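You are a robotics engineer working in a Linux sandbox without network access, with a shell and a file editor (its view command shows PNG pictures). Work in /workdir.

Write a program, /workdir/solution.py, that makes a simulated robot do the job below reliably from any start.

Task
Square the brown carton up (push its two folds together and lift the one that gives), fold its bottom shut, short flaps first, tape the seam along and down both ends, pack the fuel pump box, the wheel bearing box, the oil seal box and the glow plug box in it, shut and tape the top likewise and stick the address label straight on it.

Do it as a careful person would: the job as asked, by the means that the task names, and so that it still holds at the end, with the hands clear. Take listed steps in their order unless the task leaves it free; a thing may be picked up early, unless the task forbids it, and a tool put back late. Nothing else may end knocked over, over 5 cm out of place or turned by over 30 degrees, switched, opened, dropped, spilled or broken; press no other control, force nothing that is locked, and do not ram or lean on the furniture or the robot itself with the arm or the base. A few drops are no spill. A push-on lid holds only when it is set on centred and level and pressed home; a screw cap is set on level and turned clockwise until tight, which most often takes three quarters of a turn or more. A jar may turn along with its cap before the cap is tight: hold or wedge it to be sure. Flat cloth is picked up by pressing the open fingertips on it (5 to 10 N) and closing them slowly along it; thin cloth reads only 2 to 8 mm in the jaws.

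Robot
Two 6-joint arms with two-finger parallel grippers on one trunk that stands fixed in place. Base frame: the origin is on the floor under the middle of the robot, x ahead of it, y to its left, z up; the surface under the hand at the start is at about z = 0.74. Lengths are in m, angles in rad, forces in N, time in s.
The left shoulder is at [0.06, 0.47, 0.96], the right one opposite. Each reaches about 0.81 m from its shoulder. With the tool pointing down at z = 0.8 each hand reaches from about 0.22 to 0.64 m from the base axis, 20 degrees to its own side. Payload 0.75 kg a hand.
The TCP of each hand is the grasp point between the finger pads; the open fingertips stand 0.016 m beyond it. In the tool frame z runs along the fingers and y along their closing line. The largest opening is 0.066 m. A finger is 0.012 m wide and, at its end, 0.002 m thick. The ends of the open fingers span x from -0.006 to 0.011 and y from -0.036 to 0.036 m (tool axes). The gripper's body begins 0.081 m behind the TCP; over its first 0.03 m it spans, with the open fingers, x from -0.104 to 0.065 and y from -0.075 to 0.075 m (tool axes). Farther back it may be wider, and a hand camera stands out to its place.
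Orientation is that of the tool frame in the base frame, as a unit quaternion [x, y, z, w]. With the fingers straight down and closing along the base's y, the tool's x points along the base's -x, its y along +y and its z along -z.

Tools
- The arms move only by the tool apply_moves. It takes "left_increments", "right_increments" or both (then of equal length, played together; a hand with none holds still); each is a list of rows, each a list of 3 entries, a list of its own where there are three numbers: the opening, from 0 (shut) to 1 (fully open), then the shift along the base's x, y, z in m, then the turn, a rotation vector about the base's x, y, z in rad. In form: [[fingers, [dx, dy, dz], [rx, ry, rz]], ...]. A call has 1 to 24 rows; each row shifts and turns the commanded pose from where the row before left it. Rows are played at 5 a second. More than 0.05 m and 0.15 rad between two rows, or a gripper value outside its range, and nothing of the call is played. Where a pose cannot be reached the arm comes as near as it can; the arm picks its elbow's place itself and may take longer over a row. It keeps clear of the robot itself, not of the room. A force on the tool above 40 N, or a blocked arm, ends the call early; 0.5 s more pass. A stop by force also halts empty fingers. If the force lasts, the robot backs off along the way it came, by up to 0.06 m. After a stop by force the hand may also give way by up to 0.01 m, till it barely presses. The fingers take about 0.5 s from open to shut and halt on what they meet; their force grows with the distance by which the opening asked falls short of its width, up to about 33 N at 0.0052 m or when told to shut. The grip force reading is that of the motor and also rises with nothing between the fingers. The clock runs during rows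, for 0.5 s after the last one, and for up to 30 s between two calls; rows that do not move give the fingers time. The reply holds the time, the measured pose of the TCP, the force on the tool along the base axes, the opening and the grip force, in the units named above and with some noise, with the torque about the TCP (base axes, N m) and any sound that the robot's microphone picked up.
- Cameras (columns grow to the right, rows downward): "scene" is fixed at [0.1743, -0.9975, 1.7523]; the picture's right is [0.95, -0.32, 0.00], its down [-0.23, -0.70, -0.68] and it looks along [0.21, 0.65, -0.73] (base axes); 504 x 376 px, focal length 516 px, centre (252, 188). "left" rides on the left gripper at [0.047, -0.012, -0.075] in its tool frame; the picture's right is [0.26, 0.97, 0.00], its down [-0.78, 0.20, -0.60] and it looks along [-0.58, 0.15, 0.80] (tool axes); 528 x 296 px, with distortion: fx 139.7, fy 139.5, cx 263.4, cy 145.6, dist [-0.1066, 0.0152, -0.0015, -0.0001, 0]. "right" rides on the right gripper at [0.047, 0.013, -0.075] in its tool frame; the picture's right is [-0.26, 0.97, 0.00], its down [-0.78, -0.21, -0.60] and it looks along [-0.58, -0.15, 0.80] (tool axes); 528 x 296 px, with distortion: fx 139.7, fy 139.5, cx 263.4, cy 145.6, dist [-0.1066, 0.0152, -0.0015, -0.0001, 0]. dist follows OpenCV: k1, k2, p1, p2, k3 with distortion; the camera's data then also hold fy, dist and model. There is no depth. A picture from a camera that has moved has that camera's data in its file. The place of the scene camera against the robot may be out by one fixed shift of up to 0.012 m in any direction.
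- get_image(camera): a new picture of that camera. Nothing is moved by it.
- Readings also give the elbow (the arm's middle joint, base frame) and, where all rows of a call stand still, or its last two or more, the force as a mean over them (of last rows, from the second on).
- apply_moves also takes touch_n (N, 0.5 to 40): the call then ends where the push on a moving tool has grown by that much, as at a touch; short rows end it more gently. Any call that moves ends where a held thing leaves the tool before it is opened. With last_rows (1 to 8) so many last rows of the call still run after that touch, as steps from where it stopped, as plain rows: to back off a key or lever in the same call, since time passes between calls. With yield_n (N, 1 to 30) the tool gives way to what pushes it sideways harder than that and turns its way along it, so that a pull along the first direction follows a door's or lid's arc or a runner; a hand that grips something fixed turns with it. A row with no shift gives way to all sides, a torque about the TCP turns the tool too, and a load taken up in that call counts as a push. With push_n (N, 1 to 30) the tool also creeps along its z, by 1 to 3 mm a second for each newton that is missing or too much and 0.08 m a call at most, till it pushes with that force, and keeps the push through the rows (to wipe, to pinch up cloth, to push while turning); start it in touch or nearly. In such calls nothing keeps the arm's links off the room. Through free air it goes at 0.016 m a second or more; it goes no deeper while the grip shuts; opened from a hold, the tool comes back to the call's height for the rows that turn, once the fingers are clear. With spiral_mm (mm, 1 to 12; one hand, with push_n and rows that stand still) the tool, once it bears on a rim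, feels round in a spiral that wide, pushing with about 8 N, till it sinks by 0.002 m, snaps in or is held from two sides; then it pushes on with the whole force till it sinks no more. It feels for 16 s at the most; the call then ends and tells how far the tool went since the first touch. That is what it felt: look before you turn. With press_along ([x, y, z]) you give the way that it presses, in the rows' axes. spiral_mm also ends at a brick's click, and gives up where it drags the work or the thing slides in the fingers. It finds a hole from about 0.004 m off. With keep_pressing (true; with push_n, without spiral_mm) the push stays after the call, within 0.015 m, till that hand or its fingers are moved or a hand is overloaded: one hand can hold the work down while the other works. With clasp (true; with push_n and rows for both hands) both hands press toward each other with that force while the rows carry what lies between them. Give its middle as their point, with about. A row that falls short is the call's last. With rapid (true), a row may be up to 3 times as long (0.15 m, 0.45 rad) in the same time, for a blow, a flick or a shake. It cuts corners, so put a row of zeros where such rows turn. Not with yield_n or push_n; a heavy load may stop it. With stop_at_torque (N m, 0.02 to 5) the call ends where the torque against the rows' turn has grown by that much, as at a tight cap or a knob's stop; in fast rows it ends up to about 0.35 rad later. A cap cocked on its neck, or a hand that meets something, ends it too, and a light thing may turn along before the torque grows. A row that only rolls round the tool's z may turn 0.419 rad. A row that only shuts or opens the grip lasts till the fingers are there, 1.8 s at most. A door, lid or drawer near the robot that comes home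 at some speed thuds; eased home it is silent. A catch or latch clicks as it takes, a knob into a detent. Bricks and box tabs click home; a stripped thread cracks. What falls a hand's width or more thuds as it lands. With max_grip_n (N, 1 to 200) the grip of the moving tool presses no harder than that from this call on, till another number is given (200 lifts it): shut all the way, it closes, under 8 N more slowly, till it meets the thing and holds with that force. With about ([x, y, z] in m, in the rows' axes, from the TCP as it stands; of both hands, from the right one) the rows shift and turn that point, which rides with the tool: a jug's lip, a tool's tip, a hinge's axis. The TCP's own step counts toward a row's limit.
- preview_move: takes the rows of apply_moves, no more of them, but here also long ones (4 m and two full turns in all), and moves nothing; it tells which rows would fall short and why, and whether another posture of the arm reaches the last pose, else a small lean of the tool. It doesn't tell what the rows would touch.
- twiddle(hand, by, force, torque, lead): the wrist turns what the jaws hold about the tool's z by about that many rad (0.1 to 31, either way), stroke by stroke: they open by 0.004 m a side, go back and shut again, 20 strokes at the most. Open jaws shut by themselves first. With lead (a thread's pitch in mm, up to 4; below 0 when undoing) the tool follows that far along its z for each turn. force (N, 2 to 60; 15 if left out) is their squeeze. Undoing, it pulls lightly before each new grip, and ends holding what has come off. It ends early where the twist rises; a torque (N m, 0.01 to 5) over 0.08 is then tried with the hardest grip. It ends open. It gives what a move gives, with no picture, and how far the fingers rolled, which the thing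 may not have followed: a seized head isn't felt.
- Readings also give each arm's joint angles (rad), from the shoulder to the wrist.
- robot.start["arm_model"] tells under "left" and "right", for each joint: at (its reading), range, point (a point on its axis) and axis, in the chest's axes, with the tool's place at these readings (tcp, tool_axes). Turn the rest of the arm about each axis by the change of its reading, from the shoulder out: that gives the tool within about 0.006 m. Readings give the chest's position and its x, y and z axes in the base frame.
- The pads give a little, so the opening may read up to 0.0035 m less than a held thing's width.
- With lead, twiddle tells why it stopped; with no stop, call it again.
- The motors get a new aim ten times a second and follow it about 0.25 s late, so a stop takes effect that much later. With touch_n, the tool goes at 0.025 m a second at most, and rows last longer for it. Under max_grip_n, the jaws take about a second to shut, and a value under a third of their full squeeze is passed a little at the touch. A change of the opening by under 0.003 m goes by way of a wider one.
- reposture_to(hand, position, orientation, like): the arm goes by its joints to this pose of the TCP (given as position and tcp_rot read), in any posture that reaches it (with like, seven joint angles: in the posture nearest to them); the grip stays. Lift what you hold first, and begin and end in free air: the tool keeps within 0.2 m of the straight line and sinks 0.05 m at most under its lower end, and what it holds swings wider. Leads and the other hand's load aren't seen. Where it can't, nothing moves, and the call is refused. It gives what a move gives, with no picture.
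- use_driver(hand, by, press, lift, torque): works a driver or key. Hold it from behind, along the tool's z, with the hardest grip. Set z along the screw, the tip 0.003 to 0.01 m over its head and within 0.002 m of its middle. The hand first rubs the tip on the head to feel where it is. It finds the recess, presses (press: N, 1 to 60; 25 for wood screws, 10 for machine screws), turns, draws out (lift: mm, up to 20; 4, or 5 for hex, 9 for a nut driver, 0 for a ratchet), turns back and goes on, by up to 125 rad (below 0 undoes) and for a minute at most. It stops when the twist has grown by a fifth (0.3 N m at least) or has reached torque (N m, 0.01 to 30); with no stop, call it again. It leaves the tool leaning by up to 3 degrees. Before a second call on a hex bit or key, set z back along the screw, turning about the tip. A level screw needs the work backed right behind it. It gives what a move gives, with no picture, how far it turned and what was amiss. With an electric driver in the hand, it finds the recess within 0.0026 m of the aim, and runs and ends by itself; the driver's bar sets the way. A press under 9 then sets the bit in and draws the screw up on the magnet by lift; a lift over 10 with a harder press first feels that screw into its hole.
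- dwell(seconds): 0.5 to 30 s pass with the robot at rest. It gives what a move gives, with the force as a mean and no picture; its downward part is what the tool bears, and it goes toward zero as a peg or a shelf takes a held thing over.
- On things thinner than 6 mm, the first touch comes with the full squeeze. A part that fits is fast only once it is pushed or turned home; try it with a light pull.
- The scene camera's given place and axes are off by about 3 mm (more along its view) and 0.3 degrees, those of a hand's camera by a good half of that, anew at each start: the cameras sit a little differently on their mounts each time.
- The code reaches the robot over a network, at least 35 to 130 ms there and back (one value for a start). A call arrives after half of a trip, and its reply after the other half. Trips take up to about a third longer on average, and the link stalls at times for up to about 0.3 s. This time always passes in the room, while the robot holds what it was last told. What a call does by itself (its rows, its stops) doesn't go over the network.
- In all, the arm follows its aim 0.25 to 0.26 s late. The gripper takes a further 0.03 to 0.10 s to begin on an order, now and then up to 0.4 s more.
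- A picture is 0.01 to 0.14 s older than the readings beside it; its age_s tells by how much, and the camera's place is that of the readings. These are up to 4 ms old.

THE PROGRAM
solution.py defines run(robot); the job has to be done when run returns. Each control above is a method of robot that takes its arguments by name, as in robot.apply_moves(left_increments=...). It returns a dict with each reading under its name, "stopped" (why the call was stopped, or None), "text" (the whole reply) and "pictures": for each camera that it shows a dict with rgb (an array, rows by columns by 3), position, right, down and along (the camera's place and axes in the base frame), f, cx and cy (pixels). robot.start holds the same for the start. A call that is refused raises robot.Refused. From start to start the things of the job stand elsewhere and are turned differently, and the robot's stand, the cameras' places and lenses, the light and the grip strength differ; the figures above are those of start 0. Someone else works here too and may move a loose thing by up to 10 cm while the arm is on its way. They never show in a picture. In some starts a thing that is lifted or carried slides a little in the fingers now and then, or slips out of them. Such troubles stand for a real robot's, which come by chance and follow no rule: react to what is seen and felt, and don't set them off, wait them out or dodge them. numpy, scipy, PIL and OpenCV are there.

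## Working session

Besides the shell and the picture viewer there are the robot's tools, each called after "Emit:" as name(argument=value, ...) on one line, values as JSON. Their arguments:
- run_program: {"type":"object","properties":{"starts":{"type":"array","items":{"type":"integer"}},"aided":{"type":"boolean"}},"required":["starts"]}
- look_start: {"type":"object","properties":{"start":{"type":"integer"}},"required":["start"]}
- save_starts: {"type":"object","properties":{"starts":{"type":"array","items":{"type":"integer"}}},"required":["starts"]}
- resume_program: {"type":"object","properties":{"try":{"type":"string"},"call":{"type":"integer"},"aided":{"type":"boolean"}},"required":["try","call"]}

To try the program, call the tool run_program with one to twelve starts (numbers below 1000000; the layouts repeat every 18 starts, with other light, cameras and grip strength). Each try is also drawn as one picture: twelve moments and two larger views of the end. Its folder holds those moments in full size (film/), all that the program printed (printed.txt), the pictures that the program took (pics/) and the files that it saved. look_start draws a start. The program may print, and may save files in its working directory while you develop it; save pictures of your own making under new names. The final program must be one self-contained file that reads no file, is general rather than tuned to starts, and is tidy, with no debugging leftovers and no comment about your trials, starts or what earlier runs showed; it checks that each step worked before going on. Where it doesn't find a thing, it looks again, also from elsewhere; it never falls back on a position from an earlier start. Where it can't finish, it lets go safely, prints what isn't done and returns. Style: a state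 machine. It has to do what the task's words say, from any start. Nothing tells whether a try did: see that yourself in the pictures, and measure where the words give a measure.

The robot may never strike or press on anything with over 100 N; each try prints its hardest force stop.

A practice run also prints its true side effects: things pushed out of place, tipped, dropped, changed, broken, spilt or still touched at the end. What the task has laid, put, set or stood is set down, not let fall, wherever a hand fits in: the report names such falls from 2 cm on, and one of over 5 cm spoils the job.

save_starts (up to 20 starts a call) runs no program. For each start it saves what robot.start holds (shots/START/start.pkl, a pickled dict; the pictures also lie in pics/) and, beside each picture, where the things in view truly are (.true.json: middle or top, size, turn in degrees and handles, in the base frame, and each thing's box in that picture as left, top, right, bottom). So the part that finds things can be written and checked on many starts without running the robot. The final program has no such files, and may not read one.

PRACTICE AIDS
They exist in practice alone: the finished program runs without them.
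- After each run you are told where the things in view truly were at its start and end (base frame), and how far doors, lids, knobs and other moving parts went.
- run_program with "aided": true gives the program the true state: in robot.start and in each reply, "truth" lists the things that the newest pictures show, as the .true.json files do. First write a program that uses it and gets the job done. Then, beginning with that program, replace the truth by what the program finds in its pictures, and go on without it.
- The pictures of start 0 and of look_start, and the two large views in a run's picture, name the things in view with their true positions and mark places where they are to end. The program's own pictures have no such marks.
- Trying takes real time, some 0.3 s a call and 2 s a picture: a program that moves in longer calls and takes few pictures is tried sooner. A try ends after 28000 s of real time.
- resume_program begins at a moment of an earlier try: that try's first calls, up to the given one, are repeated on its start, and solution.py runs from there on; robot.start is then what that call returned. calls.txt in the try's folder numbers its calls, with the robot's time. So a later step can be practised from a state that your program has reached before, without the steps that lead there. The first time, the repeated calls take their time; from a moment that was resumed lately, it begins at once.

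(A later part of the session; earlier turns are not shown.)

```bash
cd /workdir; ls; ls src dev; wc -l src/*.py; cat src/60_job.py
```

```text
__pycache__
dev
pics
runs
shots
solution.py
src
start0
v
dev:
a1.py
ana.py
cam.py
dry.py
dry2.py
dryall.sh
drypatch.py
e1.py
e2.py
e3.py
e4.py
e5.py
e6.py
e7.py
e8.py
f1.py
f2.py
f3.py
g1.py
g2.py
g3.py
g4.py
g5.py
g6.py
g7.py
harness.py
kin.py
last.sh
layouts.py
lib0.py
lib1.py
mk.sh
mk2.sh
off.py
offl.py
pnp.py
resume.txt
s1.py
s2.py
s3.py
show.sh
shown.sh
t1.py
tile.py
unwrap.py
vis0.py
world.pkl
x1.py
x2.py
x3.py

src:
10_geometry.py
20_kinematics.py
30_vision.py
40_things.py
50_motion.py
60_job.py
  110 src/10_geometry.py
   82 src/20_kinematics.py
  242 src/30_vision.py
  325 src/40_things.py
  300 src/50_motion.py
  629 src/60_job.py
 1688 total
# ---------------------------------------------------------------- the job

def tip_at(point, tool):
    """The frame that has the middle of the fingertips at a point."""
    return pose(point - tool[:, 2] * FINGERTIP, tool)


def lower_tip_at(point, tool, opening):
    """The frame that has the lower one of the open fingertips at a point."""
    return tip_at(point + tool[:, 1] * np.sign(tool[2, 1]) * opening * OPENING / 2, tool)


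def raised(frame, height):
    return shifted(frame, Z * height)


def level(points, height):
    return np.column_stack([points, np.full(len(points), height)])


def carton_axes(turn, rise):
    """The carton's axes with its length along an azimuth and its UPPER flaps raised out of the level."""
    return yawed(turn) @ spin(X * rad(90 - rise))


def into_flap(carton, slant):
    """Tool axes for a pinch on an UPPER long flap, from the carton's axes."""
    along, across, up = carton.T
    return facing(pointing(-up * np.cos(rad(slant)) - along * np.sin(rad(slant)), across), -along)


SURVEY = {"right": [((0.38, -0.50, 0.98), (0, 0, 0)), ((0.44, -0.42, 0.93), (-40, 15, 0))],
          "left": [((0.38, 0.16, 0.98), (0, 0, 0)), ((0.30, 0.22, 0.92), (-20, 30, 0)),
                   ((0.38, 0.02, 0.94), (-60, 40, 0)), ((0.36, 0.0, 1.0), (-70, 45, -90)),
                   ((0.40, 0.08, 0.92), (-90, 0, 0))],
          "right again": [((0.40, -0.22, 1.02), (0, 0, 0)), ((0.38, -0.04, 0.93), (30, 10, 0)),
                          ((0.34, -0.14, 0.94), (60, 45, 0)), ((0.42, -0.28, 0.98), (150, 15, 0)),
                          ((0.30, -0.32, 0.94), (20, 35, 0))]}
HOOK = vec(0.012, -0.1258, 0)          # where, on the flat carton, a finger first meets its rim
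SHOWN = pose((0.31, -0.2, 1.07), into_flap(carton_axes(-135, 50), 25))
COURSE = 150                           # the azimuth of the carton's length while it is worked on
ROLLER = 0.012                         # the radius of the tape gun's roller
CREASING = 3                           # seconds for which a flap is held bent
UNSEEN = [(pose((0.5, 0, 0.77)), vec(0.7, 1.6, 0.1)), (pose((0.72, -0.2, 0.87)), vec(0.3, 0.8, 0.28))]


class Job:
    """The state machine. Each state is a method that does a step, checks it and names the next."""

    def __init__(self, robot):
        self.rig = Rig(robot, self.obstacles)
        self.left, self.right = self.rig.arms
        self.flat, self.gun, self.leaflet = FlatCarton("brown carton"), Gun("tape gun"), Leaflet("leaflet")
        self.feeder, self.boxes = Feeder("address label"), [Box(name) for name in BOXES]
        self.things = [self.flat, self.gun, self.leaflet, self.feeder, *self.boxes]
        self.carton, self.upright, self.in_hand = None, False, set()

    def standing(self):
        """Everything that stands about and is not in a hand."""
        things = [thing for thing in self.things if thing.found] + [self.carton] * bool(self.carton)
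        return [thing for thing in things if thing not in self.in_hand]

    def obstacles(self):
        return [block for thing in self.standing() for block in thing.blocks()] or UNSEEN

    def park(self, arm):
        """Takes an arm aside, to where it least hides the middle of the bench from the scene camera."""
        def hiding(frame):
            q, merit = arm.posture_for([frame])
            balls = body(arm.side, q, OPENING) if merit > 1 else np.array([[*self.eye, 1.0]])
            lines = np.linspace(self.eye, np.column_stack([patch(0.3, 0.5, (0.42, -0.1)), np.full(16, 0.82)]), 40)
            return (norm(lines[:, :, None] - balls[:, :3], axis=3) < balls[:, 3] + 0.02).any((0, 2)).sum()

        side = -SIDES[arm.side]
        places = [(0.36, 0.27, 1.03), (0.33, 0.45, 1.03), (0.3, 0.62, 1.03), (0.45, 0.35, 1.08)]
        frames = [pose((x, y * side, z), leaning(azimuth(vec(x, y * side, 0) - SHOULDERS[arm.side]), 10))
                  for x, y, z in places]
        arm.travel(min(frames, key=hiding))

    def look(self, *cameras):
        return [self.rig.shot(camera) for camera in cameras]

    def room(self, *ignored):
        """A function that gives for points how far they are from the things on the bench."""
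        return distance_to([block for thing in self.standing() if thing not in ignored for block in thing.blocks()])

    def find_again(self, thing, *cameras):
        """Looks where a thing is now; tells how far it is from where it was."""
        before, shots = thing.x.copy(), self.look(*cameras)
        others = [other for other in self.standing() if other is not thing]
        if not (locate(thing, shots, others, before, 0.13) or locate(thing, shots, others)):
            raise Trouble(f"the {thing.name} is not in sight")
        thing.x[2] = before[2] + wrap(thing.x[2] - before[2], thing.symmetry)
        return norm(thing.x[:2] - before[:2])

    def follow(self, shots, shift=0.008, turn=2.5, corner=0.0, flaps=0.0):
        """Lays the carton's model on new pictures; the numbers tell how far it may be out."""
        carton = self.carton
        free = (vec(1, 0.3, 0.8), vec(0.4, 1, 0.4)) if carton.hanging else (FLAT, Z)
        carton.put(carton.frame())
        carton.believe(np.r_[free[0] * shift, free[1] * turn, corner, np.broadcast_to(flaps, 4), np.zeros(4)])
        others = [thing for thing in self.standing() if thing is not carton]
        fit([carton], shots, [carton], (14, 8), others)
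        support = fit([carton], shots, [carton] + [shot.play for shot in shots if shot.side], (), others).support()
        carton.quality = support.sum() / (len(support) + 5)

    def survey(self):
        rig, start = self.rig, self.rig.robot.start["pictures"]
        self.eye = np.array(start["scene"]["position"])
        shots = [rig.shot("scene", start["scene"])]
        for name, views in SURVEY.items():
            arm = getattr(self, name.split()[0])
            arm.reposture(arm.aim_q)
            for where, how in views:
                arm.travel(pose(where, leaning(*how)))
                shots.append(rig.shot(arm.side))
            if name != "right":
                self.park(arm)
        shots.append(rig.shot("scene"))
        calibrate(rig, self.things, shots)
        self.edge = bench_edge([shots[0], shots[-1]])
        for arm in rig.arms:
            arm.aim_q = arm.q
        return "lay_out"

    # -------- squaring the carton up

    def lay_out(self):
        """Drags the flat carton, if need be, to where the right hand has room at its near rim."""
        flat, arm, room = self.flat, self.right, self.room(self.flat)
        rim = level(border(*flat.parts[0][1][:2], count=25), 0.004)

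        def after(change):
            return pose(place(flat.frame()) + vec(*change[:2], 0), yawed(flat.x[2] + change[2]))

        def cost(change):
            frame = after(change)
            cramped = (2 * max(max(0.325, self.edge + 0.025) - apply(frame, HOOK)[0], 0)
                       + max(norm((apply(frame, (-0.135, -0.06, 0)) - SHOULDERS["left"]) * FLAT) - 0.72, 0))
            crowded = max(0.006 - room(apply(frame, rim)).min(), 0) if any(change) else 0
            return norm(change[:2]) + 0.002 * abs(change[2]) + 0.05 * any(change) + 8 * cramped + 80 * crowded

        for _ in range(3):
            change = min(product(np.arange(-12, 25) * 0.005, np.arange(-4, 5) * 0.01, np.arange(-4, 5) * 3), key=cost)
            if not any(change):
                break
            grip = pose(Z * (0.0125 + FINGERTIP), leaning(90, 0))
            arm.grip = 1.0
            arm.travel(raised(flat.frame() @ grip, 0.1), flat.frame() @ grip, after(change) @ grip)
            if self.find_again(flat, "right", "scene") > 0.012:
                continue
            arm.move(raised(flat.frame() @ grip, 0.01))
            arm.touch(-Z, 0.025, "the flat carton")
            arm.press(-Z * 4 + unit(vec(*change[:2], 1e-9)) * FLAT * 3)
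            arm.move(raised(after(change) @ grip, place(arm.aim)[2] - place(after(change) @ grip)[2]), speed=0.05)
            arm.let_up(Z * 0.14)
            flat.x += change
            self.find_again(flat, "right", "scene")
        return "take_flap"

    def take_flap(self):
        """The left hand holds the flat carton down; the right one works a finger under its upper long flap."""
        flat, left, right = self.flat, self.left, self.right

        def hook(*where):
            """The lower fingertip at a place by the rim, the hand as flat as the robot's stand allows."""
            frames = [lower_tip_at(apply(flat.frame(), HOOK + where), into_flap(carton_axes(flat.x[2], rise), 25), 0.45)
                      for rise in range(40, 60, 2)]
            return next((frame for frame in frames if right.gap_to_stand(frame) > 0), frames[-1])

        def tip():
            return min((apply(inv(flat.frame()) @ right.frame, (0, k * right.width / 2, FINGERTIP)) - HOOK
                        for k in (1, -1)), key=lambda point: point[2])

        def hold(x, y, toward, tilt):
            frame = tip_at(apply(flat.frame(), (x, y, 0.008)), leaning(toward, tilt))
            return [raised(frame, 0.1), raised(frame, -0.01)]

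        above, below = left.choose([hold(x, y, toward, tilt) for x, y in product((-0.075, -0.135), (0, -0.06))
                                    for toward, tilt in product((-45, -65, -85), (25, 35, 45, 55))])
        left.grip, right.grip = 1.0, 0.45
        left.travel(above, below)
        right.travel(raised(hook(0, -0.009, 0), 0.09), hook(0, -0.009, 0), hook(0.06, 0.02, 0.01), wrist=-1)
        if self.find_again(flat, "left", "right", "scene") > 0.015:
            return "lay_out"
        self.rig.move({left: [raised(below, 0.022)], right: [raised(hook(0, -0.009, 0), 0.01)]})
        left.touch(-Z, 0.03, "the flat carton")
        left.press(-Z * 10)
        right.settle()
        right.touch(-Z, 0.025, "the bench")
        floor = tip()[2]
        right.move(raised(hook(0, -0.009, 0), floor + 0.001))
        right.touch(flat.frame()[:3, 1], 0.035, "the carton's rim", force=3)
        rim = tip()[1]
        right.move(hook(0, rim + 0.008, floor + 0.007), speed=0.02)
        right.settle(Z)
        right.move(hook(-0.012, rim + 0.016, floor + 0.007), hook(0.062, rim + 0.028, floor + 0.008), speed=0.03)
        right.grip = 0.0
        right.move(hook(0.062, rim + 0.012, floor + 0.014), speed=0.04)
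        right.fingers(0.0)
        if right.width < 0.0008:
            raise Trouble("the right hand missed the flap")
        left.let_up(Z * 0.12)
        self.park(left)
        return "lift"

    def lift(self):
        right = self.right
        along, grip = self.flat.frame()[:3, 0], place(right.aim)
        rise = deg(np.arccos(abs(right.aim[2, 1])))
        flat = turned(self.flat.frame(), spin(along * rad(8 - rise)), grip)
        right.take(apply(flat, level(patch(0.367, 0.25, count=6), 0.005)), 0.03)
        self.flat.found = False
        right.move(shifted(right.aim, vec(0.005, 0, 0.04)),
                   shifted(turned(right.aim, spin(along * rad(rise - 26)), grip), vec(0.005, 0, 0.15)), speed=0.07)
        if not 0.0008 < right.width < 0.0048:
            raise Trouble("the right hand does not hold one flap alone")
        right.travel(SHOWN)
        self.carton = Carton(right.frame @ pose(axes=into_flap(np.eye(3), 25).T) @ pose((0.006, 0, 0.003)), 6)
        self.carton.flaps[UPPER, RIGHT] = -8.5
        return "square_up"

    def square_up(self):
        """With a long wall's flap in each hand, pushes the folds together till the carton stays square."""
        carton, left, right = self.carton, self.left, self.right

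        def pinch(back, aside=0.0):
            tool = into_flap(axes(carton.frame()) @ spin(X * rad(10)), -35)
            return pose(carton.flap_point(LEFT, FLAP, 0.055) - tool[:, 2] * back + carton.frame()[:3, 1] * aside, tool)

        left.grip, shots = 0.38, self.look("right", "scene")
        views = [pinch(0.09, -0.07), pinch(0.07, 0.06), pinch(0.06)]
        left.travel(*views, pinch(0))
        for view in views:
            left.move(view)
            shots += self.look("left")
        self.follow(shots, shift=0.007, turn=6, corner=0.8, flaps=vec(0, 0, 2.5, 0))
        left.move(pinch(0.022))
        left.settle()
        left.move(pinch(-0.006), speed=0.04)
        left.fingers(0.0)
        if not 0.0008 < left.width < 0.0042:
            raise Trouble("the left hand did not get hold of the lower flap")
        start, frame, corner = {left: left.aim, right: right.aim}, axes(carton.frame()), carton.x[6]
        hold = inv(right.frame) @ carton.frame() @ carton.anchor()

        def shear(angles):
            shifts = [frame @ (heading(angle) - heading(corner)) * WIDTH for angle in angles]
            self.rig.move({left: [shifted(start[left], -shift * 0.3) for shift in shifts],
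                           right: [shifted(start[right], shift * 0.7) for shift in shifts]}, speed=0.07)

        shear(np.linspace(corner, 142, 18)[1:])
        self.rig.robot.dwell(seconds=CREASING)
        shear(np.linspace(142, 92, 8)[1:])
        left.fingers(0.35)
        self.rig.move({left: [shifted(left.aim, -left.aim[:3, 2] * 0.03)], right: [shifted(right.aim, -frame[:, 2] * 0.03)]})
        carton.base, carton.x[:7] = right.frame @ hold, (0, 0, 0, 0, 0, 0, 89)
        self.follow(self.look("left", "right", "scene"), shift=0.006, turn=3, corner=5, flaps=vec(2, 0, 4, 0))
        self.park(left)
        return "stand_up"

    def workplace(self):
        """The middle of the carton while it is worked on: on the bench, with room round it and for the gun."""
        room = self.room(self.carton)
        walls = level(border(LENGTH, WIDTH, count=8), BENCH + 0.02) @ yawed(COURSE).T
        roll = heading(COURSE) * -0.2 + Z * (BENCH + 0.1)

        def cost(middle):
            return (norm(middle - vec(0.39, -0.2, 0)) + 6 * max(self.edge + 0.115 - middle[0], 0)
                    + 3 * max(0.06 - room(walls + middle).min(), 0) + 4 * max(0.075 - room([roll + middle])[0], 0))

        return min(level(patch(0.1, 0.1, (0.385, -0.21), 20), 0), key=cost)

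    def stand_up(self):
        """Stands the carton on its top flaps."""
        carton, arm = self.carton, self.right
        goal = pose(self.workplace() + Z * (BENCH + HINGES[LEFT] + FLAP), yawed(COURSE + (90 - carton.x[6]) * 0.5))
        for height in (0.09, 0.018):
< truncated lines 355-406 >
        carton, left, right = self.carton, self.left, self.right
        course, across, _ = axes(carton.frame()).T
        tool = facing(pointing(course * 0.49 - across * 0.035 - Z, course), across)
        hold = tip_at(carton.near(LEFT, 0.084, -0.019, 0.0265), tool)
        arc = self.on_rim(*np.linspace(carton.flaps[UPPER, LEFT], 45, 5), 60, 75, 88)
        left.grip, right.grip = 0.0, 1.0
        right.travel(raised(hold, 0.13), hold)
        left.travel(raised(arc[0], 0.025), *arc)
        right.move(raised(hold, 0.045))
        right.settle()
        right.move(hold, speed=0.04)
        right.settle(Z)
        left.move(raised(arc[0], 0.006))
        left.settle()
        left.move(arc[0])
        left.press(across * 1.5 - Z * 7)
        left.move(*arc[1:5], speed=0.04)
        right.move(raised(hold, 0.02), shifted(hold, across * 0.02 + Z * 0.06), shifted(hold, across * 0.02 + Z * 0.14))
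        left.press(-Z * 7)
        left.move(*arc[5:], speed=0.05)
        left.press(-Z * 12)
        carton.flaps[UPPER] = 90, 90, carton.flaps[UPPER, RIGHT], 90
        self.follow(self.look("right", "left", "scene"), corner=1.5, flaps=vec(2, 0, 2, 0))
        return "shut"

    def shut(self):
        """The right hand folds the other long flap; then a finger of the left one lies across the seam."""
        carton, left, right = self.carton, self.left, self.right
        way, arc = self.rake(RIGHT, 0.04, (0.047, 0.016, 20), (0.047, 0.002, 8)), self.on_rim(45, 60, 75, 90)
        right.move(way[0])
        right.press(-Z * 4)
        right.move(*way[1:-2], speed=0.05)
        left.press(np.zeros(3))
        left.move(*arc[2::-1], speed=0.05)
        right.move(*way[-2:], speed=0.05)
        right.press(-Z * 9)
        left.move(arc[1], speed=0.05)
        left.press(-Z * 5)
        left.move(*arc[2:], speed=0.05)
        left.press(-Z * 14)
        right.let_up(Z * 0.12)
        carton.flaps[UPPER] = 90
        self.follow(self.look("right", "left", "scene"), corner=1.5, flaps=2)
        return "take_gun"

    # -------- taping

    def take_gun(self):
        gun, arm = self.gun, self.right

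        def plan():
            point = apply(gun.frame(), HeldGun.GRIP)
            grips = [pose(point, leaning(gun.x[2] + turn, slant, 180))
                     for turn in (0, 5, -5, 10, -10) for slant in (42, 36, 30, 24)]
            return max(grips, key=lambda grip: min(arm.posture_for([raised(grip, 0.12), grip], 1)[1], 1.1))

        arm.grip = 0.75
        for _ in range(3):
            arm.travel(raised(plan(), 0.1), plan(), wrist=1)
            if self.find_again(gun, "right", "scene") < 0.01:
                break
        self.gun_place = plan()
        arm.move(raised(self.gun_place, 0.035))
        arm.settle()
        arm.move(self.gun_place, speed=0.05)
        arm.settle()
        arm.fingers(0.0)
        if not 0.017 < arm.width < 0.026:
            raise Trouble("the right hand missed the tape gun's handle")
        self.in_hand.add(gun)
        self.held_gun = HeldGun(arm, deg(np.arccos(-self.gun_place[2, 2])))
        arm.loads["gun"] = (-Z * 4.1, apply(self.held_gun.hold(), (0.02, 0, 0.029)))
        arm.shift(Z * 0.12, speed=0.06)
        self.follow_gun(vec(0.004, 0.001, 0.004, 3, 12, 3))
        return "tape"

    def follow_gun(self, spread):
        gun, arm = self.held_gun, self.right
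        if not 0.017 < arm.width < 0.026:
            raise Trouble("the tape gun has slipped out of the hand")
        gun.believe(spread)
        fit([gun], self.look("right", "left", "scene"), [gun], (16, 8), self.standing())
        spots = [gun.HANDLE - X * 0.04, gun.HANDLE, gun.ROLLER - X * 0.015, *circle(gun.ROLL, 0.028, 5)[:, 0]]
        arm.take(apply(gun.frame(), spots), 0.032)

    def roller_at(self, along, height, lean):
        """The right hand's frame for the roller's axis over the seam; lean: that of the handle toward NEAR."""
        course, across, _ = axes(self.carton.frame()).T
        nose = -Z * np.cos(rad(lean)) - course * np.sin(rad(lean))
        axis = place(self.carton.frame()) + course * along + Z * (HINGES[LEFT] + CARD / 2 + height)
        gun = pose(axis, np.column_stack([nose, np.cross(across, nose), across])) @ pose(-Gun.ROLLER)
        return gun @ inv(self.held_gun.hold())

    def brace(self):
        """The left hand presses the carton down from beside the seam."""
        left, (course, across, _) = self.left, axes(self.carton.frame()).T
        above = shifted(self.on_rim(88)[0], Z * 0.012 - across * 0.062 - course * 0.03)
        if "press" in left.loads:
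            left.let_up(Z * 0.015)
        else:
            left.grip = 0.0
            left.travel(raised(above, 0.03), raised(above, -0.03))
        left.move(above)
        left.touch(-Z, 0.035, "the carton")
        left.press(-Z * 14)

    def tape(self):
        """One strip: up the FAR wall, along the seam and down the NEAR wall."""
        carton, left, right, roller = self.carton, self.left, self.right, self.roller_at
        course, across, _ = axes(carton.frame()).T
        wall, down, holding = LENGTH / 2 + CARD + ROLLER, -0.06, "press" in left.loads

        def along():
            return apply(inv(carton.frame()) @ self.held_gun.frame(), Gun.ROLLER)[0]

        def twist():
            return abs(right.torque @ across - free)

        def bear(direction):
            """Leans on a wall till the twist in the wrist shows that the roller presses hard enough."""
            for _ in range(9):
                if twist() > 0.83:
                    return
                right.shift(direction * 0.004)
            raise Trouble("the roller does not bear on the carton's wall")

        if not holding:
            self.brace()
        right.travel(roller(-wall - 0.04, -0.04, -8), roller(-wall, ROLLER, -8), roller(0, ROLLER, 15),
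                     roller(wall, ROLLER, 56), roller(wall, down, 56), roller(wall + 0.02, 0.06, 36))
        self.follow_gun(vec(0.002, 0.001, 0.002, 2, 4, 3))
        right.move(roller(-wall - 0.02, down, -8))
        right.settle()
        free, point = right.torque @ across, apply(self.held_gun.hold(), Gun.ROLLER)
        right.move(roller(-wall, down, -8), speed=0.04)
        right.press(course * 5.5, point)
        bear(course)
        gunlog(self,'on wall')
        right.shift(Z * (-down - 0.012), speed=0.04)
        over = along() + 2 * ROLLER
        for _ in range(30):
            right.shift(Z * 0.002 if twist() > 0.72 else course * 0.005)
            if along() > over:
                break
        right.press(-Z * 11, aim=roller(along() + 0.005, ROLLER, -8))
        gunlog(self,'on top')
        right.move(roller(-0.04, ROLLER, 8), roller(0.015, ROLLER, 18), speed=0.05)
        gunlog(self,'half')
        if holding:
            self.brace()
        right.move(roller(wall - ROLLER - 0.008, ROLLER, 24), speed=0.05)
        gunlog(self,'end')
        right.press(-Z * 7)
        right.move(roller(wall, ROLLER, 34), roller(wall + 0.012, 0.004, 56), speed=0.06)
        gunlog(self,'past')
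        right.press(-course * 5.5, aim=roller(wall, -0.01, 56))
        bear(-course)
        gunlog(self,'near wall')
        right.shift(Z * (down + 0.01), speed=0.04)
        gunlog(self,'down')
        right.move(shifted(turned(right.aim, spin(across * rad(-22)), apply(right.aim, point)), course * -0.006))
        gunlog(self,'cut')
        right.let_up(course * 0.03)
        right.move(roller(wall + 0.02, 0.06, 36), speed=0.06)
        left.let_up(Z * 0.03 - across * 0.03)
        self.park(left)
        return "put_gun_back"

    def put_gun_back(self):
        arm, grip = self.right, self.gun_place
        arm.travel(raised(grip, 0.1), grip)
        arm.move(raised(grip, 0.008), speed=0.05)
        arm.loads.pop("gun")
        arm.move(grip, speed=0.03)
        arm.settle(Z)
        arm.release(0.75)
        arm.shift(Z * 0.1)
        self.in_hand.remove(self.gun)
        self.find_again(self.gun, "right", "scene")
        return "check_tape"

    def check_tape(self):
        """Looks at both ends and the seam: tape is more colourful than the card beside it."""
        carton, arm, shots = self.carton, self.right, []
        arm.grip = 1.0
        for wall, inward, toward in ((FAR, -0.075, 180), (NEAR, -0.045, 180)):
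            toward += azimuth(carton.walls()[2][wall])
            arm.travel(*arm.choose([[pose(carton.near(wall, inward + back, 0.05), leaning(toward, tilt))]
                                    for back, tilt in product((0, 0.015), (0, -10))]))
            shots += self.look("right")
        self.follow(shots + self.look("scene"), shift=0.01, turn=3, corner=1.5, flaps=3)
        end, frame = LENGTH / 2 + CARD, carton.frame()
        run = np.arange(-end - 0.048, end + 0.048, 0.005)
        below = np.maximum(np.abs(run) - end, 0)
        outward = np.where(below[:, None] > 0, np.outer(np.sign(run), frame[:3, 0]), Z)
        taped = np.zeros(len(run), bool)
        for shot in shots:
            lines = apply(frame, [np.column_stack([run.clip(-end, end), run * 0 + y, HINGES[LEFT] + CARD / 2 - below])
                                  for y in (-0.012, 0.012, -0.04, 0.04)])
            colour, seen = shot.look_at(shot.hsv[..., 1].copy(), lines)
            seen &= ((place(shot.frame()) - lines) * outward).sum(2) > 0.02
            card = np.where(seen[2:], colour[2:], 1).min(0)
            taped |= (seen[:2] & (colour[:2] > card + 0.12)).any(0)
        log('   tape', ''.join('#' if t else '.' for t in taped))
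        parts = [taped[run < -end], taped[below == 0], taped[run > end]]
        if min(part.mean() for part in parts) < 0.8:
            return "take_gun"
        return "take_label" if self.upright else "turn_over"


    # -------- turning over

    def turn_over(self):
        """Clasps the carton between the fingertips of both hands and rolls it over onto its bottom."""
        carton, left, right = self.carton, self.left, self.right
        start, pivot = carton.frame(), Z * -0.03
        across, height = start[:3, 1], HINGES[LEFT] + CARD / 2
        goal = pose(self.workplace() + Z * (BENCH + height), yawed(COURSE))
        first, last = start @ pose(pivot), goal @ pose(-pivot)
        shares = np.r_[0, np.linspace(0, 1, 13), 1]
        lifts = np.r_[0, np.full(13, 0.105), -0.003]
        shift, swing = difference(first, last)
        spots = [pose(place(first) + shift * share + Z * lift, spin(swing * share) @ axes(first))
                 for share, lift in zip(shares, lifts)]

        def rolling(sense, camera):
            tools = [spin(Y * sense * rad(180 * share - 25)) @ spin(X * rad(20 - 40 * share)) @ pointing(-Y, X * camera)
                     for share in shares]
            return [spot @ tip_at(Y * (WIDTH / 2 + CARD), tool) for spot, tool in zip(spots, tools)]

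        def pivoting(turn, tilt, roll):
            tool = leaning(azimuth(across) + turn, tilt, roll)
            return [tip_at(apply(spot, Y * -(WIDTH / 2 + CARD)), tool) for spot in spots]

        ways = {right: right.choose([rolling(*how) for how in product((1, -1), (1, -1))]),
                left: left.choose([pivoting(*how) for how in product((15, 30, 45), (55, 70, 85), (0, 90, -90))])}
        inward = {left: across, right: -across}
        left.grip, right.grip = 0.0, 1.0
        for arm, way in ways.items():
            arm.travel(shifted(way[0], inward[arm] * -0.03), *way)
            arm.move(shifted(way[0], inward[arm] * -0.01))
            arm.settle()
        self.rig.move({arm: way[:1] for arm, way in ways.items()})
        self.rig.send({arm: arm.pressing(inward[arm] * 10) for arm in ways})
        show('clasped',left,right); truth('clasped')
        off = difference(left.aim, left.frame)[0] - difference(right.aim, right.frame)[0]
        off -= across * (off @ across)
        sense = np.sign(difference(*ways[right][1:3])[1] @ across)
        ways[left] = [shifted(frame, spin(across * sense * np.pi * share) @ off) for frame, share in zip(ways[left], shares)]
        for part, speed in ((slice(1, 2), 0.07), (slice(2, 8), 0.12), (slice(8, -1), 0.12), (slice(-1, None), 0.05)):
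            self.rig.move({arm: way[part] for arm, way in ways.items()}, speed)
            for arm in ways:
                arm.settle(Z, 0.003)
            show('moved',left,right); truth('moved')
        self.rig.send({arm: arm.pressing(np.zeros(3)) for arm in ways})
        self.rig.move({arm: [shifted(arm.aim, inward[arm] * -0.035 + Z * 0.01)] for arm in ways})
        carton.x[6:] = 180 - carton.x[6], *carton.flaps[LOWER, [LEFT, FAR, RIGHT, NEAR]], 90, 90, 90, 90
        carton.put(goal)
        self.upright = True
        for arm in ways:
            arm.let_up(inward[arm] * -0.01 + Z * 0.06)
        self.follow(self.look("right", "left", "scene"), shift=0.012, turn=4, corner=1.5, flaps=3)
        return "spread"

    def spread(self):
        """Bends both long flaps outward at once, so that a hand fits in between them."""
        carton, left, right = self.carton, self.left, self.right
        course, across, _ = axes(carton.frame()).T

        def arc(wall, slant, side):
            out, frames = carton.walls()[2][wall], []
            for angle in np.linspace(carton.flaps[UPPER, wall], -36, 5):
                tool = facing(pointing(course * np.tan(rad(slant)) - Z, across), course * side)
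                frames.append(tip_at(carton.flap_point(wall, FLAP, -0.02 * out @ across, angle) - Z * 0.022, tool))
            return [raised(frames[0], 0.05), *frames]

        ways = {left: left.choose([arc(LEFT, slant, 1) for slant in (-30, -40, -50)]),
                right: right.choose([arc(RIGHT, slant, side) for slant in (25, 35) for side in (1, -1)])}
        for arm, way in ways.items():
            arm.grip = 0.45
            arm.travel(*way)
        self.follow(self.look("right", "left", "scene"), shift=0.004, turn=2, corner=1, flaps=2)
        for arm, way in ways.items():
            arm.move(raised(way[1], 0.03))
            arm.settle()
            arm.move(way[1], speed=0.05)
        show('astride',left,right); truth('astride','left','right')
        ways = {arm: [shifted(frame, across * 0.012 * SIDES[arm.side]) for frame in way] for arm, way in ways.items()}
        self.rig.move({arm: way[1:] for arm, way in ways.items()}, speed=0.04)
        self.rig.send({arm: arm.pressing(across * 3 * SIDES[arm.side]) for arm in ways})
        self.rig.robot.dwell(seconds=CREASING)
        show('bent',left,right); truth('bent','left','right','scene')
        self.rig.send({arm: arm.pressing(np.zeros(3)) for arm in ways})
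        self.rig.move({arm: [shifted(way[3], across * -0.012 * SIDES[arm.side])] for arm, way in ways.items()}, speed=0.05)
        for arm in ways:
            arm.let_up(Z * 0.06)
        carton.flaps[UPPER, [LEFT, RIGHT]] = -18
        self.follow(self.look("right", "left", "scene"), shift=0.01, turn=5, corner=1, flaps=vec(6, 1, 6, 1))
        return "pack"
```

```bash
cd /workdir; sed -n 245,305p src/60_job.py; cat src/10_geometry.py src/20_kinematics.py
```

```text
        hold = inv(right.frame) @ carton.frame() @ carton.anchor()

        def shear(angles):
            shifts = [frame @ (heading(angle) - heading(corner)) * WIDTH for angle in angles]
            self.rig.move({left: [shifted(start[left], -shift * 0.3) for shift in shifts],
                           right: [shifted(start[right], shift * 0.7) for shift in shifts]}, speed=0.07)

        shear(np.linspace(corner, 142, 18)[1:])
        self.rig.robot.dwell(seconds=CREASING)
        shear(np.linspace(142, 92, 8)[1:])
        left.fingers(0.35)
        self.rig.move({left: [shifted(left.aim, -left.aim[:3, 2] * 0.03)], right: [shifted(right.aim, -frame[:, 2] * 0.03)]})
        carton.base, carton.x[:7] = right.frame @ hold, (0, 0, 0, 0, 0, 0, 89)
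        self.follow(self.look("left", "right", "scene"), shift=0.006, turn=3, corner=5, flaps=vec(2, 0, 4, 0))
        self.park(left)
        return "stand_up"

    def workplace(self):
        """The middle of the carton while it is worked on: on the bench, with room round it and for the gun."""
        room = self.room(self.carton)
        walls = level(border(LENGTH, WIDTH, count=8), BENCH + 0.02) @ yawed(COURSE).T
        roll = heading(COURSE) * -0.2 + Z * (BENCH + 0.1)

        def cost(middle):
            return (norm(middle - vec(0.39, -0.2, 0)) + 6 * max(self.edge + 0.115 - middle[0], 0)
                    + 3 * max(0.06 - room(walls + middle).min(), 0) + 4 * max(0.075 - room([roll + middle])[0], 0))

        return min(level(patch(0.1, 0.1, (0.385, -0.21), 20), 0), key=cost)

    def stand_up(self):
        """Stands the carton on its top flaps."""
        carton, arm = self.carton, self.right
        goal = pose(self.workplace() + Z * (BENCH + HINGES[LEFT] + FLAP), yawed(COURSE + (90 - carton.x[6]) * 0.5))
        for height in (0.09, 0.018):
            hold = inv(arm.frame) @ carton.frame()
            arm.move(raised(goal, height) @ inv(hold))
            carton.put(arm.frame @ hold)
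            self.follow(self.look("right", "left", "scene"), shift=0.006, turn=3, corner=2, flaps=vec(0, 0, 3, 0))
        arm.move(raised(goal, 0.004) @ inv(inv(arm.frame) @ carton.frame()), speed=0.04)
        arm.touch(-Z, 0.025, "the bench", force=3)
        arm.release(0.45)
        arm.shift(-arm.aim[:3, 2] * 0.07)
        carton.hanging = False
        carton.put(goal)
        self.follow(self.look("right", "left", "scene"), corner=2, flaps=vec(0, 0, 3, 0))
        return "fold_short"

    # -------- folding the flaps

    def rake(self, wall, along, *rest):
        """Folds a flap with the sloping back of a finger, which presses the carton down as well.

        rest: the fingertip's way on from there, as distance inward, height and the hand's tilt."""
        carton, arm, out = self.carton, self.right, self.carton.walls()[2][wall]
        angles = rad(np.linspace(carton.flaps[UPPER, wall], 53, 5))
        way = [(FLAP * np.sin(a) - 0.018, FLAP * np.cos(a) - 0.016, 30) for a in angles]
        way = [np.add(way[0], (-0.004, 0.05, 0)), np.add(way[0], (-0.004, 0.012, 0)), *way, *rest]
        frames = arm.choose([[tip_at(carton.near(wall, inward, height, along), leaning(azimuth(out), tilt, roll))
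                              @ pose(X * -0.015) for inward, height, tilt in way] for roll in (90, -90)])
        arm.grip = 0.0
        arm.travel(*frames)
"""Sets up, packs, tapes and labels a carton with two arms.

The program is a state machine (class Job, at the end). It rests on three layers: a model
of the arms, a fit of simple shapes to the edges in the pictures, and moves that make up
for the arms' sag and friction. Lengths are in m, forces in N, and named angles in degrees.
"""
import re
from functools import lru_cache
from itertools import product

import cv2
import numpy as np
from scipy.spatial.transform import Rotation

# ---------------------------------------------------------------- geometry

X, Y, Z = np.eye(3)
FLAT = np.array([1.0, 1.0, 0.0])
rad, deg, norm, inv = np.radians, np.degrees, np.linalg.norm, np.linalg.inv


def vec(*values):
    return np.array(values, float)


def unit(v):
    return np.asarray(v, float) / norm(v)


def wrap(angle, period=360.0):
    return (angle + period / 2) % period - period / 2


def heading(angle):
    return vec(np.cos(rad(angle)), np.sin(rad(angle)), 0)


def azimuth(v):
    return deg(np.arctan2(v[1], v[0]))


def spin(rotvec):
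    return cv2.Rodrigues(np.asarray(rotvec, float))[0]


def rotvec(matrix):
    return Rotation.from_matrix(matrix).as_rotvec()


def yawed(angle):
    return spin(Z * rad(angle))


def pose(place=(0, 0, 0), axes=np.eye(3)):
    matrix = np.eye(4)
    matrix[:3, :3], matrix[:3, 3] = axes, place
    return matrix


def place(frame):
    return frame[:3, 3].copy()


def axes(frame):
    return frame[:3, :3].copy()


def shifted(frame, shift):
    return pose(place(frame) + shift, axes(frame))


def turned(frame, turn, centre):
    """The frame after a turn (a matrix) about a point."""
    return pose(centre + turn @ (place(frame) - centre), turn @ axes(frame))


def apply(frame, points):
    return np.asarray(points, float) @ frame[:3, :3].T + frame[:3, 3]


def difference(start, end):
    """Shift and rotation vector that lead from one frame to another."""
    return place(end) - place(start), rotvec(axes(end) @ axes(start).T)


def between(start, end, step, turn):
    """Evenly spaced frames that lead to the end, the start left out."""
    shift, swing = difference(start, end)
    count = int(np.ceil(max(norm(shift) / step, norm(swing) / turn, 1e-9)))
    return [pose(place(start) + shift * k / count, spin(swing * k / count) @ axes(start))
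            for k in range(1, count + 1)]


def pointing(fingers, closing):
    """Tool axes from the direction of the fingers and, roughly, their closing line."""
    z = unit(fingers)
    y = unit(closing - z * (closing @ z))
    return np.column_stack([np.cross(y, z), y, z])


def leaning(toward, tilt, roll=0.0):
    """Tool axes with the fingers swung out of the vertical toward an azimuth."""
    return yawed(toward) @ spin(-Y * rad(tilt)) @ np.diag([-1.0, 1, -1]) @ yawed(roll)


def facing(tool, camera_side):
    """The same grip, rolled by half a turn if that brings the camera to the given side."""
    return tool if tool[:, 0] @ camera_side > 0 else tool @ yawed(180)


# ---------------------------------------------------------------- the arms' model

SIDES = {"left": -1.0, "right": 1.0}
SHOULDERS = {"left": vec(0.06, 0.47, 0.96), "right": vec(0.06, -0.47, 0.96)}
UPPER_ARM, CRANK, FOREARM, HAND = np.hypot(0.3, 0.06), np.arctan2(0.06, 0.3), 0.3, 0.2
LIMITS = np.array([[-3.054, -1.815, 0.035, -3.054, -1.832, -3.054],
                   [3.054, 1.221, 3.106, 3.054, 2.199, 3.054]])
OPENING, FINGERTIP = 0.066, 0.016
BULK = 30                                            # so many of an arm's balls come before its fingers


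def chain(side, q):
    """The tool's frame, with a point on each joint's axis and that axis."""
    sign, frame, points, lines = SIDES[side], np.eye(3), [SHOULDERS[side]] * 2, []
    for joint, line in enumerate((Z * sign, Y, Y, Z * sign, Y, Z * sign)):
        lines.append(frame @ line)
        frame = frame @ spin(line * q[joint])
        if joint == 1:
            points.append(points[0] + frame @ vec(0.06, 0, 0.3))
        elif joint == 2:
            points += [points[2] + frame[:, 2] * FOREARM] * 3
    return pose(points[3] + frame[:, 2] * HAND, frame), np.array(points), np.array(lines)


def forward(side, q):
    return chain(side, q)[0]


def postures(side, tool):
    """The joint angles that give a tool frame, limits aside: none, or one for each wrist."""
    sign, wrist = SIDES[side], place(tool) - tool[:3, 2] * HAND - SHOULDERS[side]
    cosine = (wrist @ wrist - UPPER_ARM ** 2 - FOREARM ** 2) / (2 * UPPER_ARM * FOREARM)
    if abs(cosine) > 1:
        return []
    swing, bend = np.arctan2(wrist[1], wrist[0]), np.arccos(cosine)
    lean = (np.arctan2(norm(wrist[:2]), wrist[2])
            - np.arctan2(FOREARM * np.sin(bend), UPPER_ARM + FOREARM * cosine))
    m = (spin(Z * swing) @ spin(Y * (lean + bend))).T @ axes(tool)
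    return [vec(sign * swing, lean - CRANK, bend + CRANK, sign * np.arctan2(k * m[1, 2], k * m[0, 2]),
                k * np.arccos(np.clip(m[2, 2], -1, 1)), sign * np.arctan2(k * m[2, 1], -k * m[2, 0]))
            for k in (1, -1)]


def posture_near(side, tool, q):
    found = [q + wrap(other - q, 2 * np.pi) for other in postures(side, tool)]
    return min(found, key=lambda other: np.abs(other - q).sum(), default=None)


def leeway(q):
    """How far a posture is from the joint limits and from a straight wrist or elbow."""
    return min((q - LIMITS[0]).min(), (LIMITS[1] - q).min(), abs(q[4]), q[2] - CRANK)


def leeway_along(side, q, frames):
    """The least leeway on straight moves through the frames; below 0 where they fail."""
    least, last = leeway(q), forward(side, q)
    for frame in frames:
        for step in between(last, frame, 0.03, 0.1):
            q = posture_near(side, step, q)
            if q is None or least < 0:
                return -1.0
            least = min(least, leeway(q))
        last = frame
    return least


def body(side, q, width):
    """Balls (x, y, z, radius) that cover the arm and its hand."""
    tool, points, _ = chain(side, q)
    balls = [(0, y, -0.096, 0.03) for y in np.linspace(-0.055, 0.055, 5)]
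    balls += [(0.05, 0, -0.085, 0.025), (-0.045, 0, -0.12, 0.028), (-0.085, 0, -0.125, 0.033),
              (0, 0, -0.14, 0.038), (0, 0, -0.2, 0.045)]
    balls += [(k * 0.014, j * (width / 2 + 0.022), -0.07, 0.016) for k in (1, -1) for j in (1, -1)]
    for z, radius in ((0.011, 0.005), (0.002, 0.007), (-0.01, 0.009), (-0.025, 0.012),
                      (-0.043, 0.016), (-0.065, 0.02)):
        balls += [(0, k * (width / 2 + radius * 0.8), z, radius) for k in (1, -1)]
    balls = np.array(balls)
    balls[:, :3] = apply(tool, balls[:, :3])
    links = np.vstack([np.linspace(points[1], points[2], 8), np.linspace(points[2], points[3], 8)])
    return np.vstack([np.column_stack([links, np.full(len(links), 0.04)]), balls])
```

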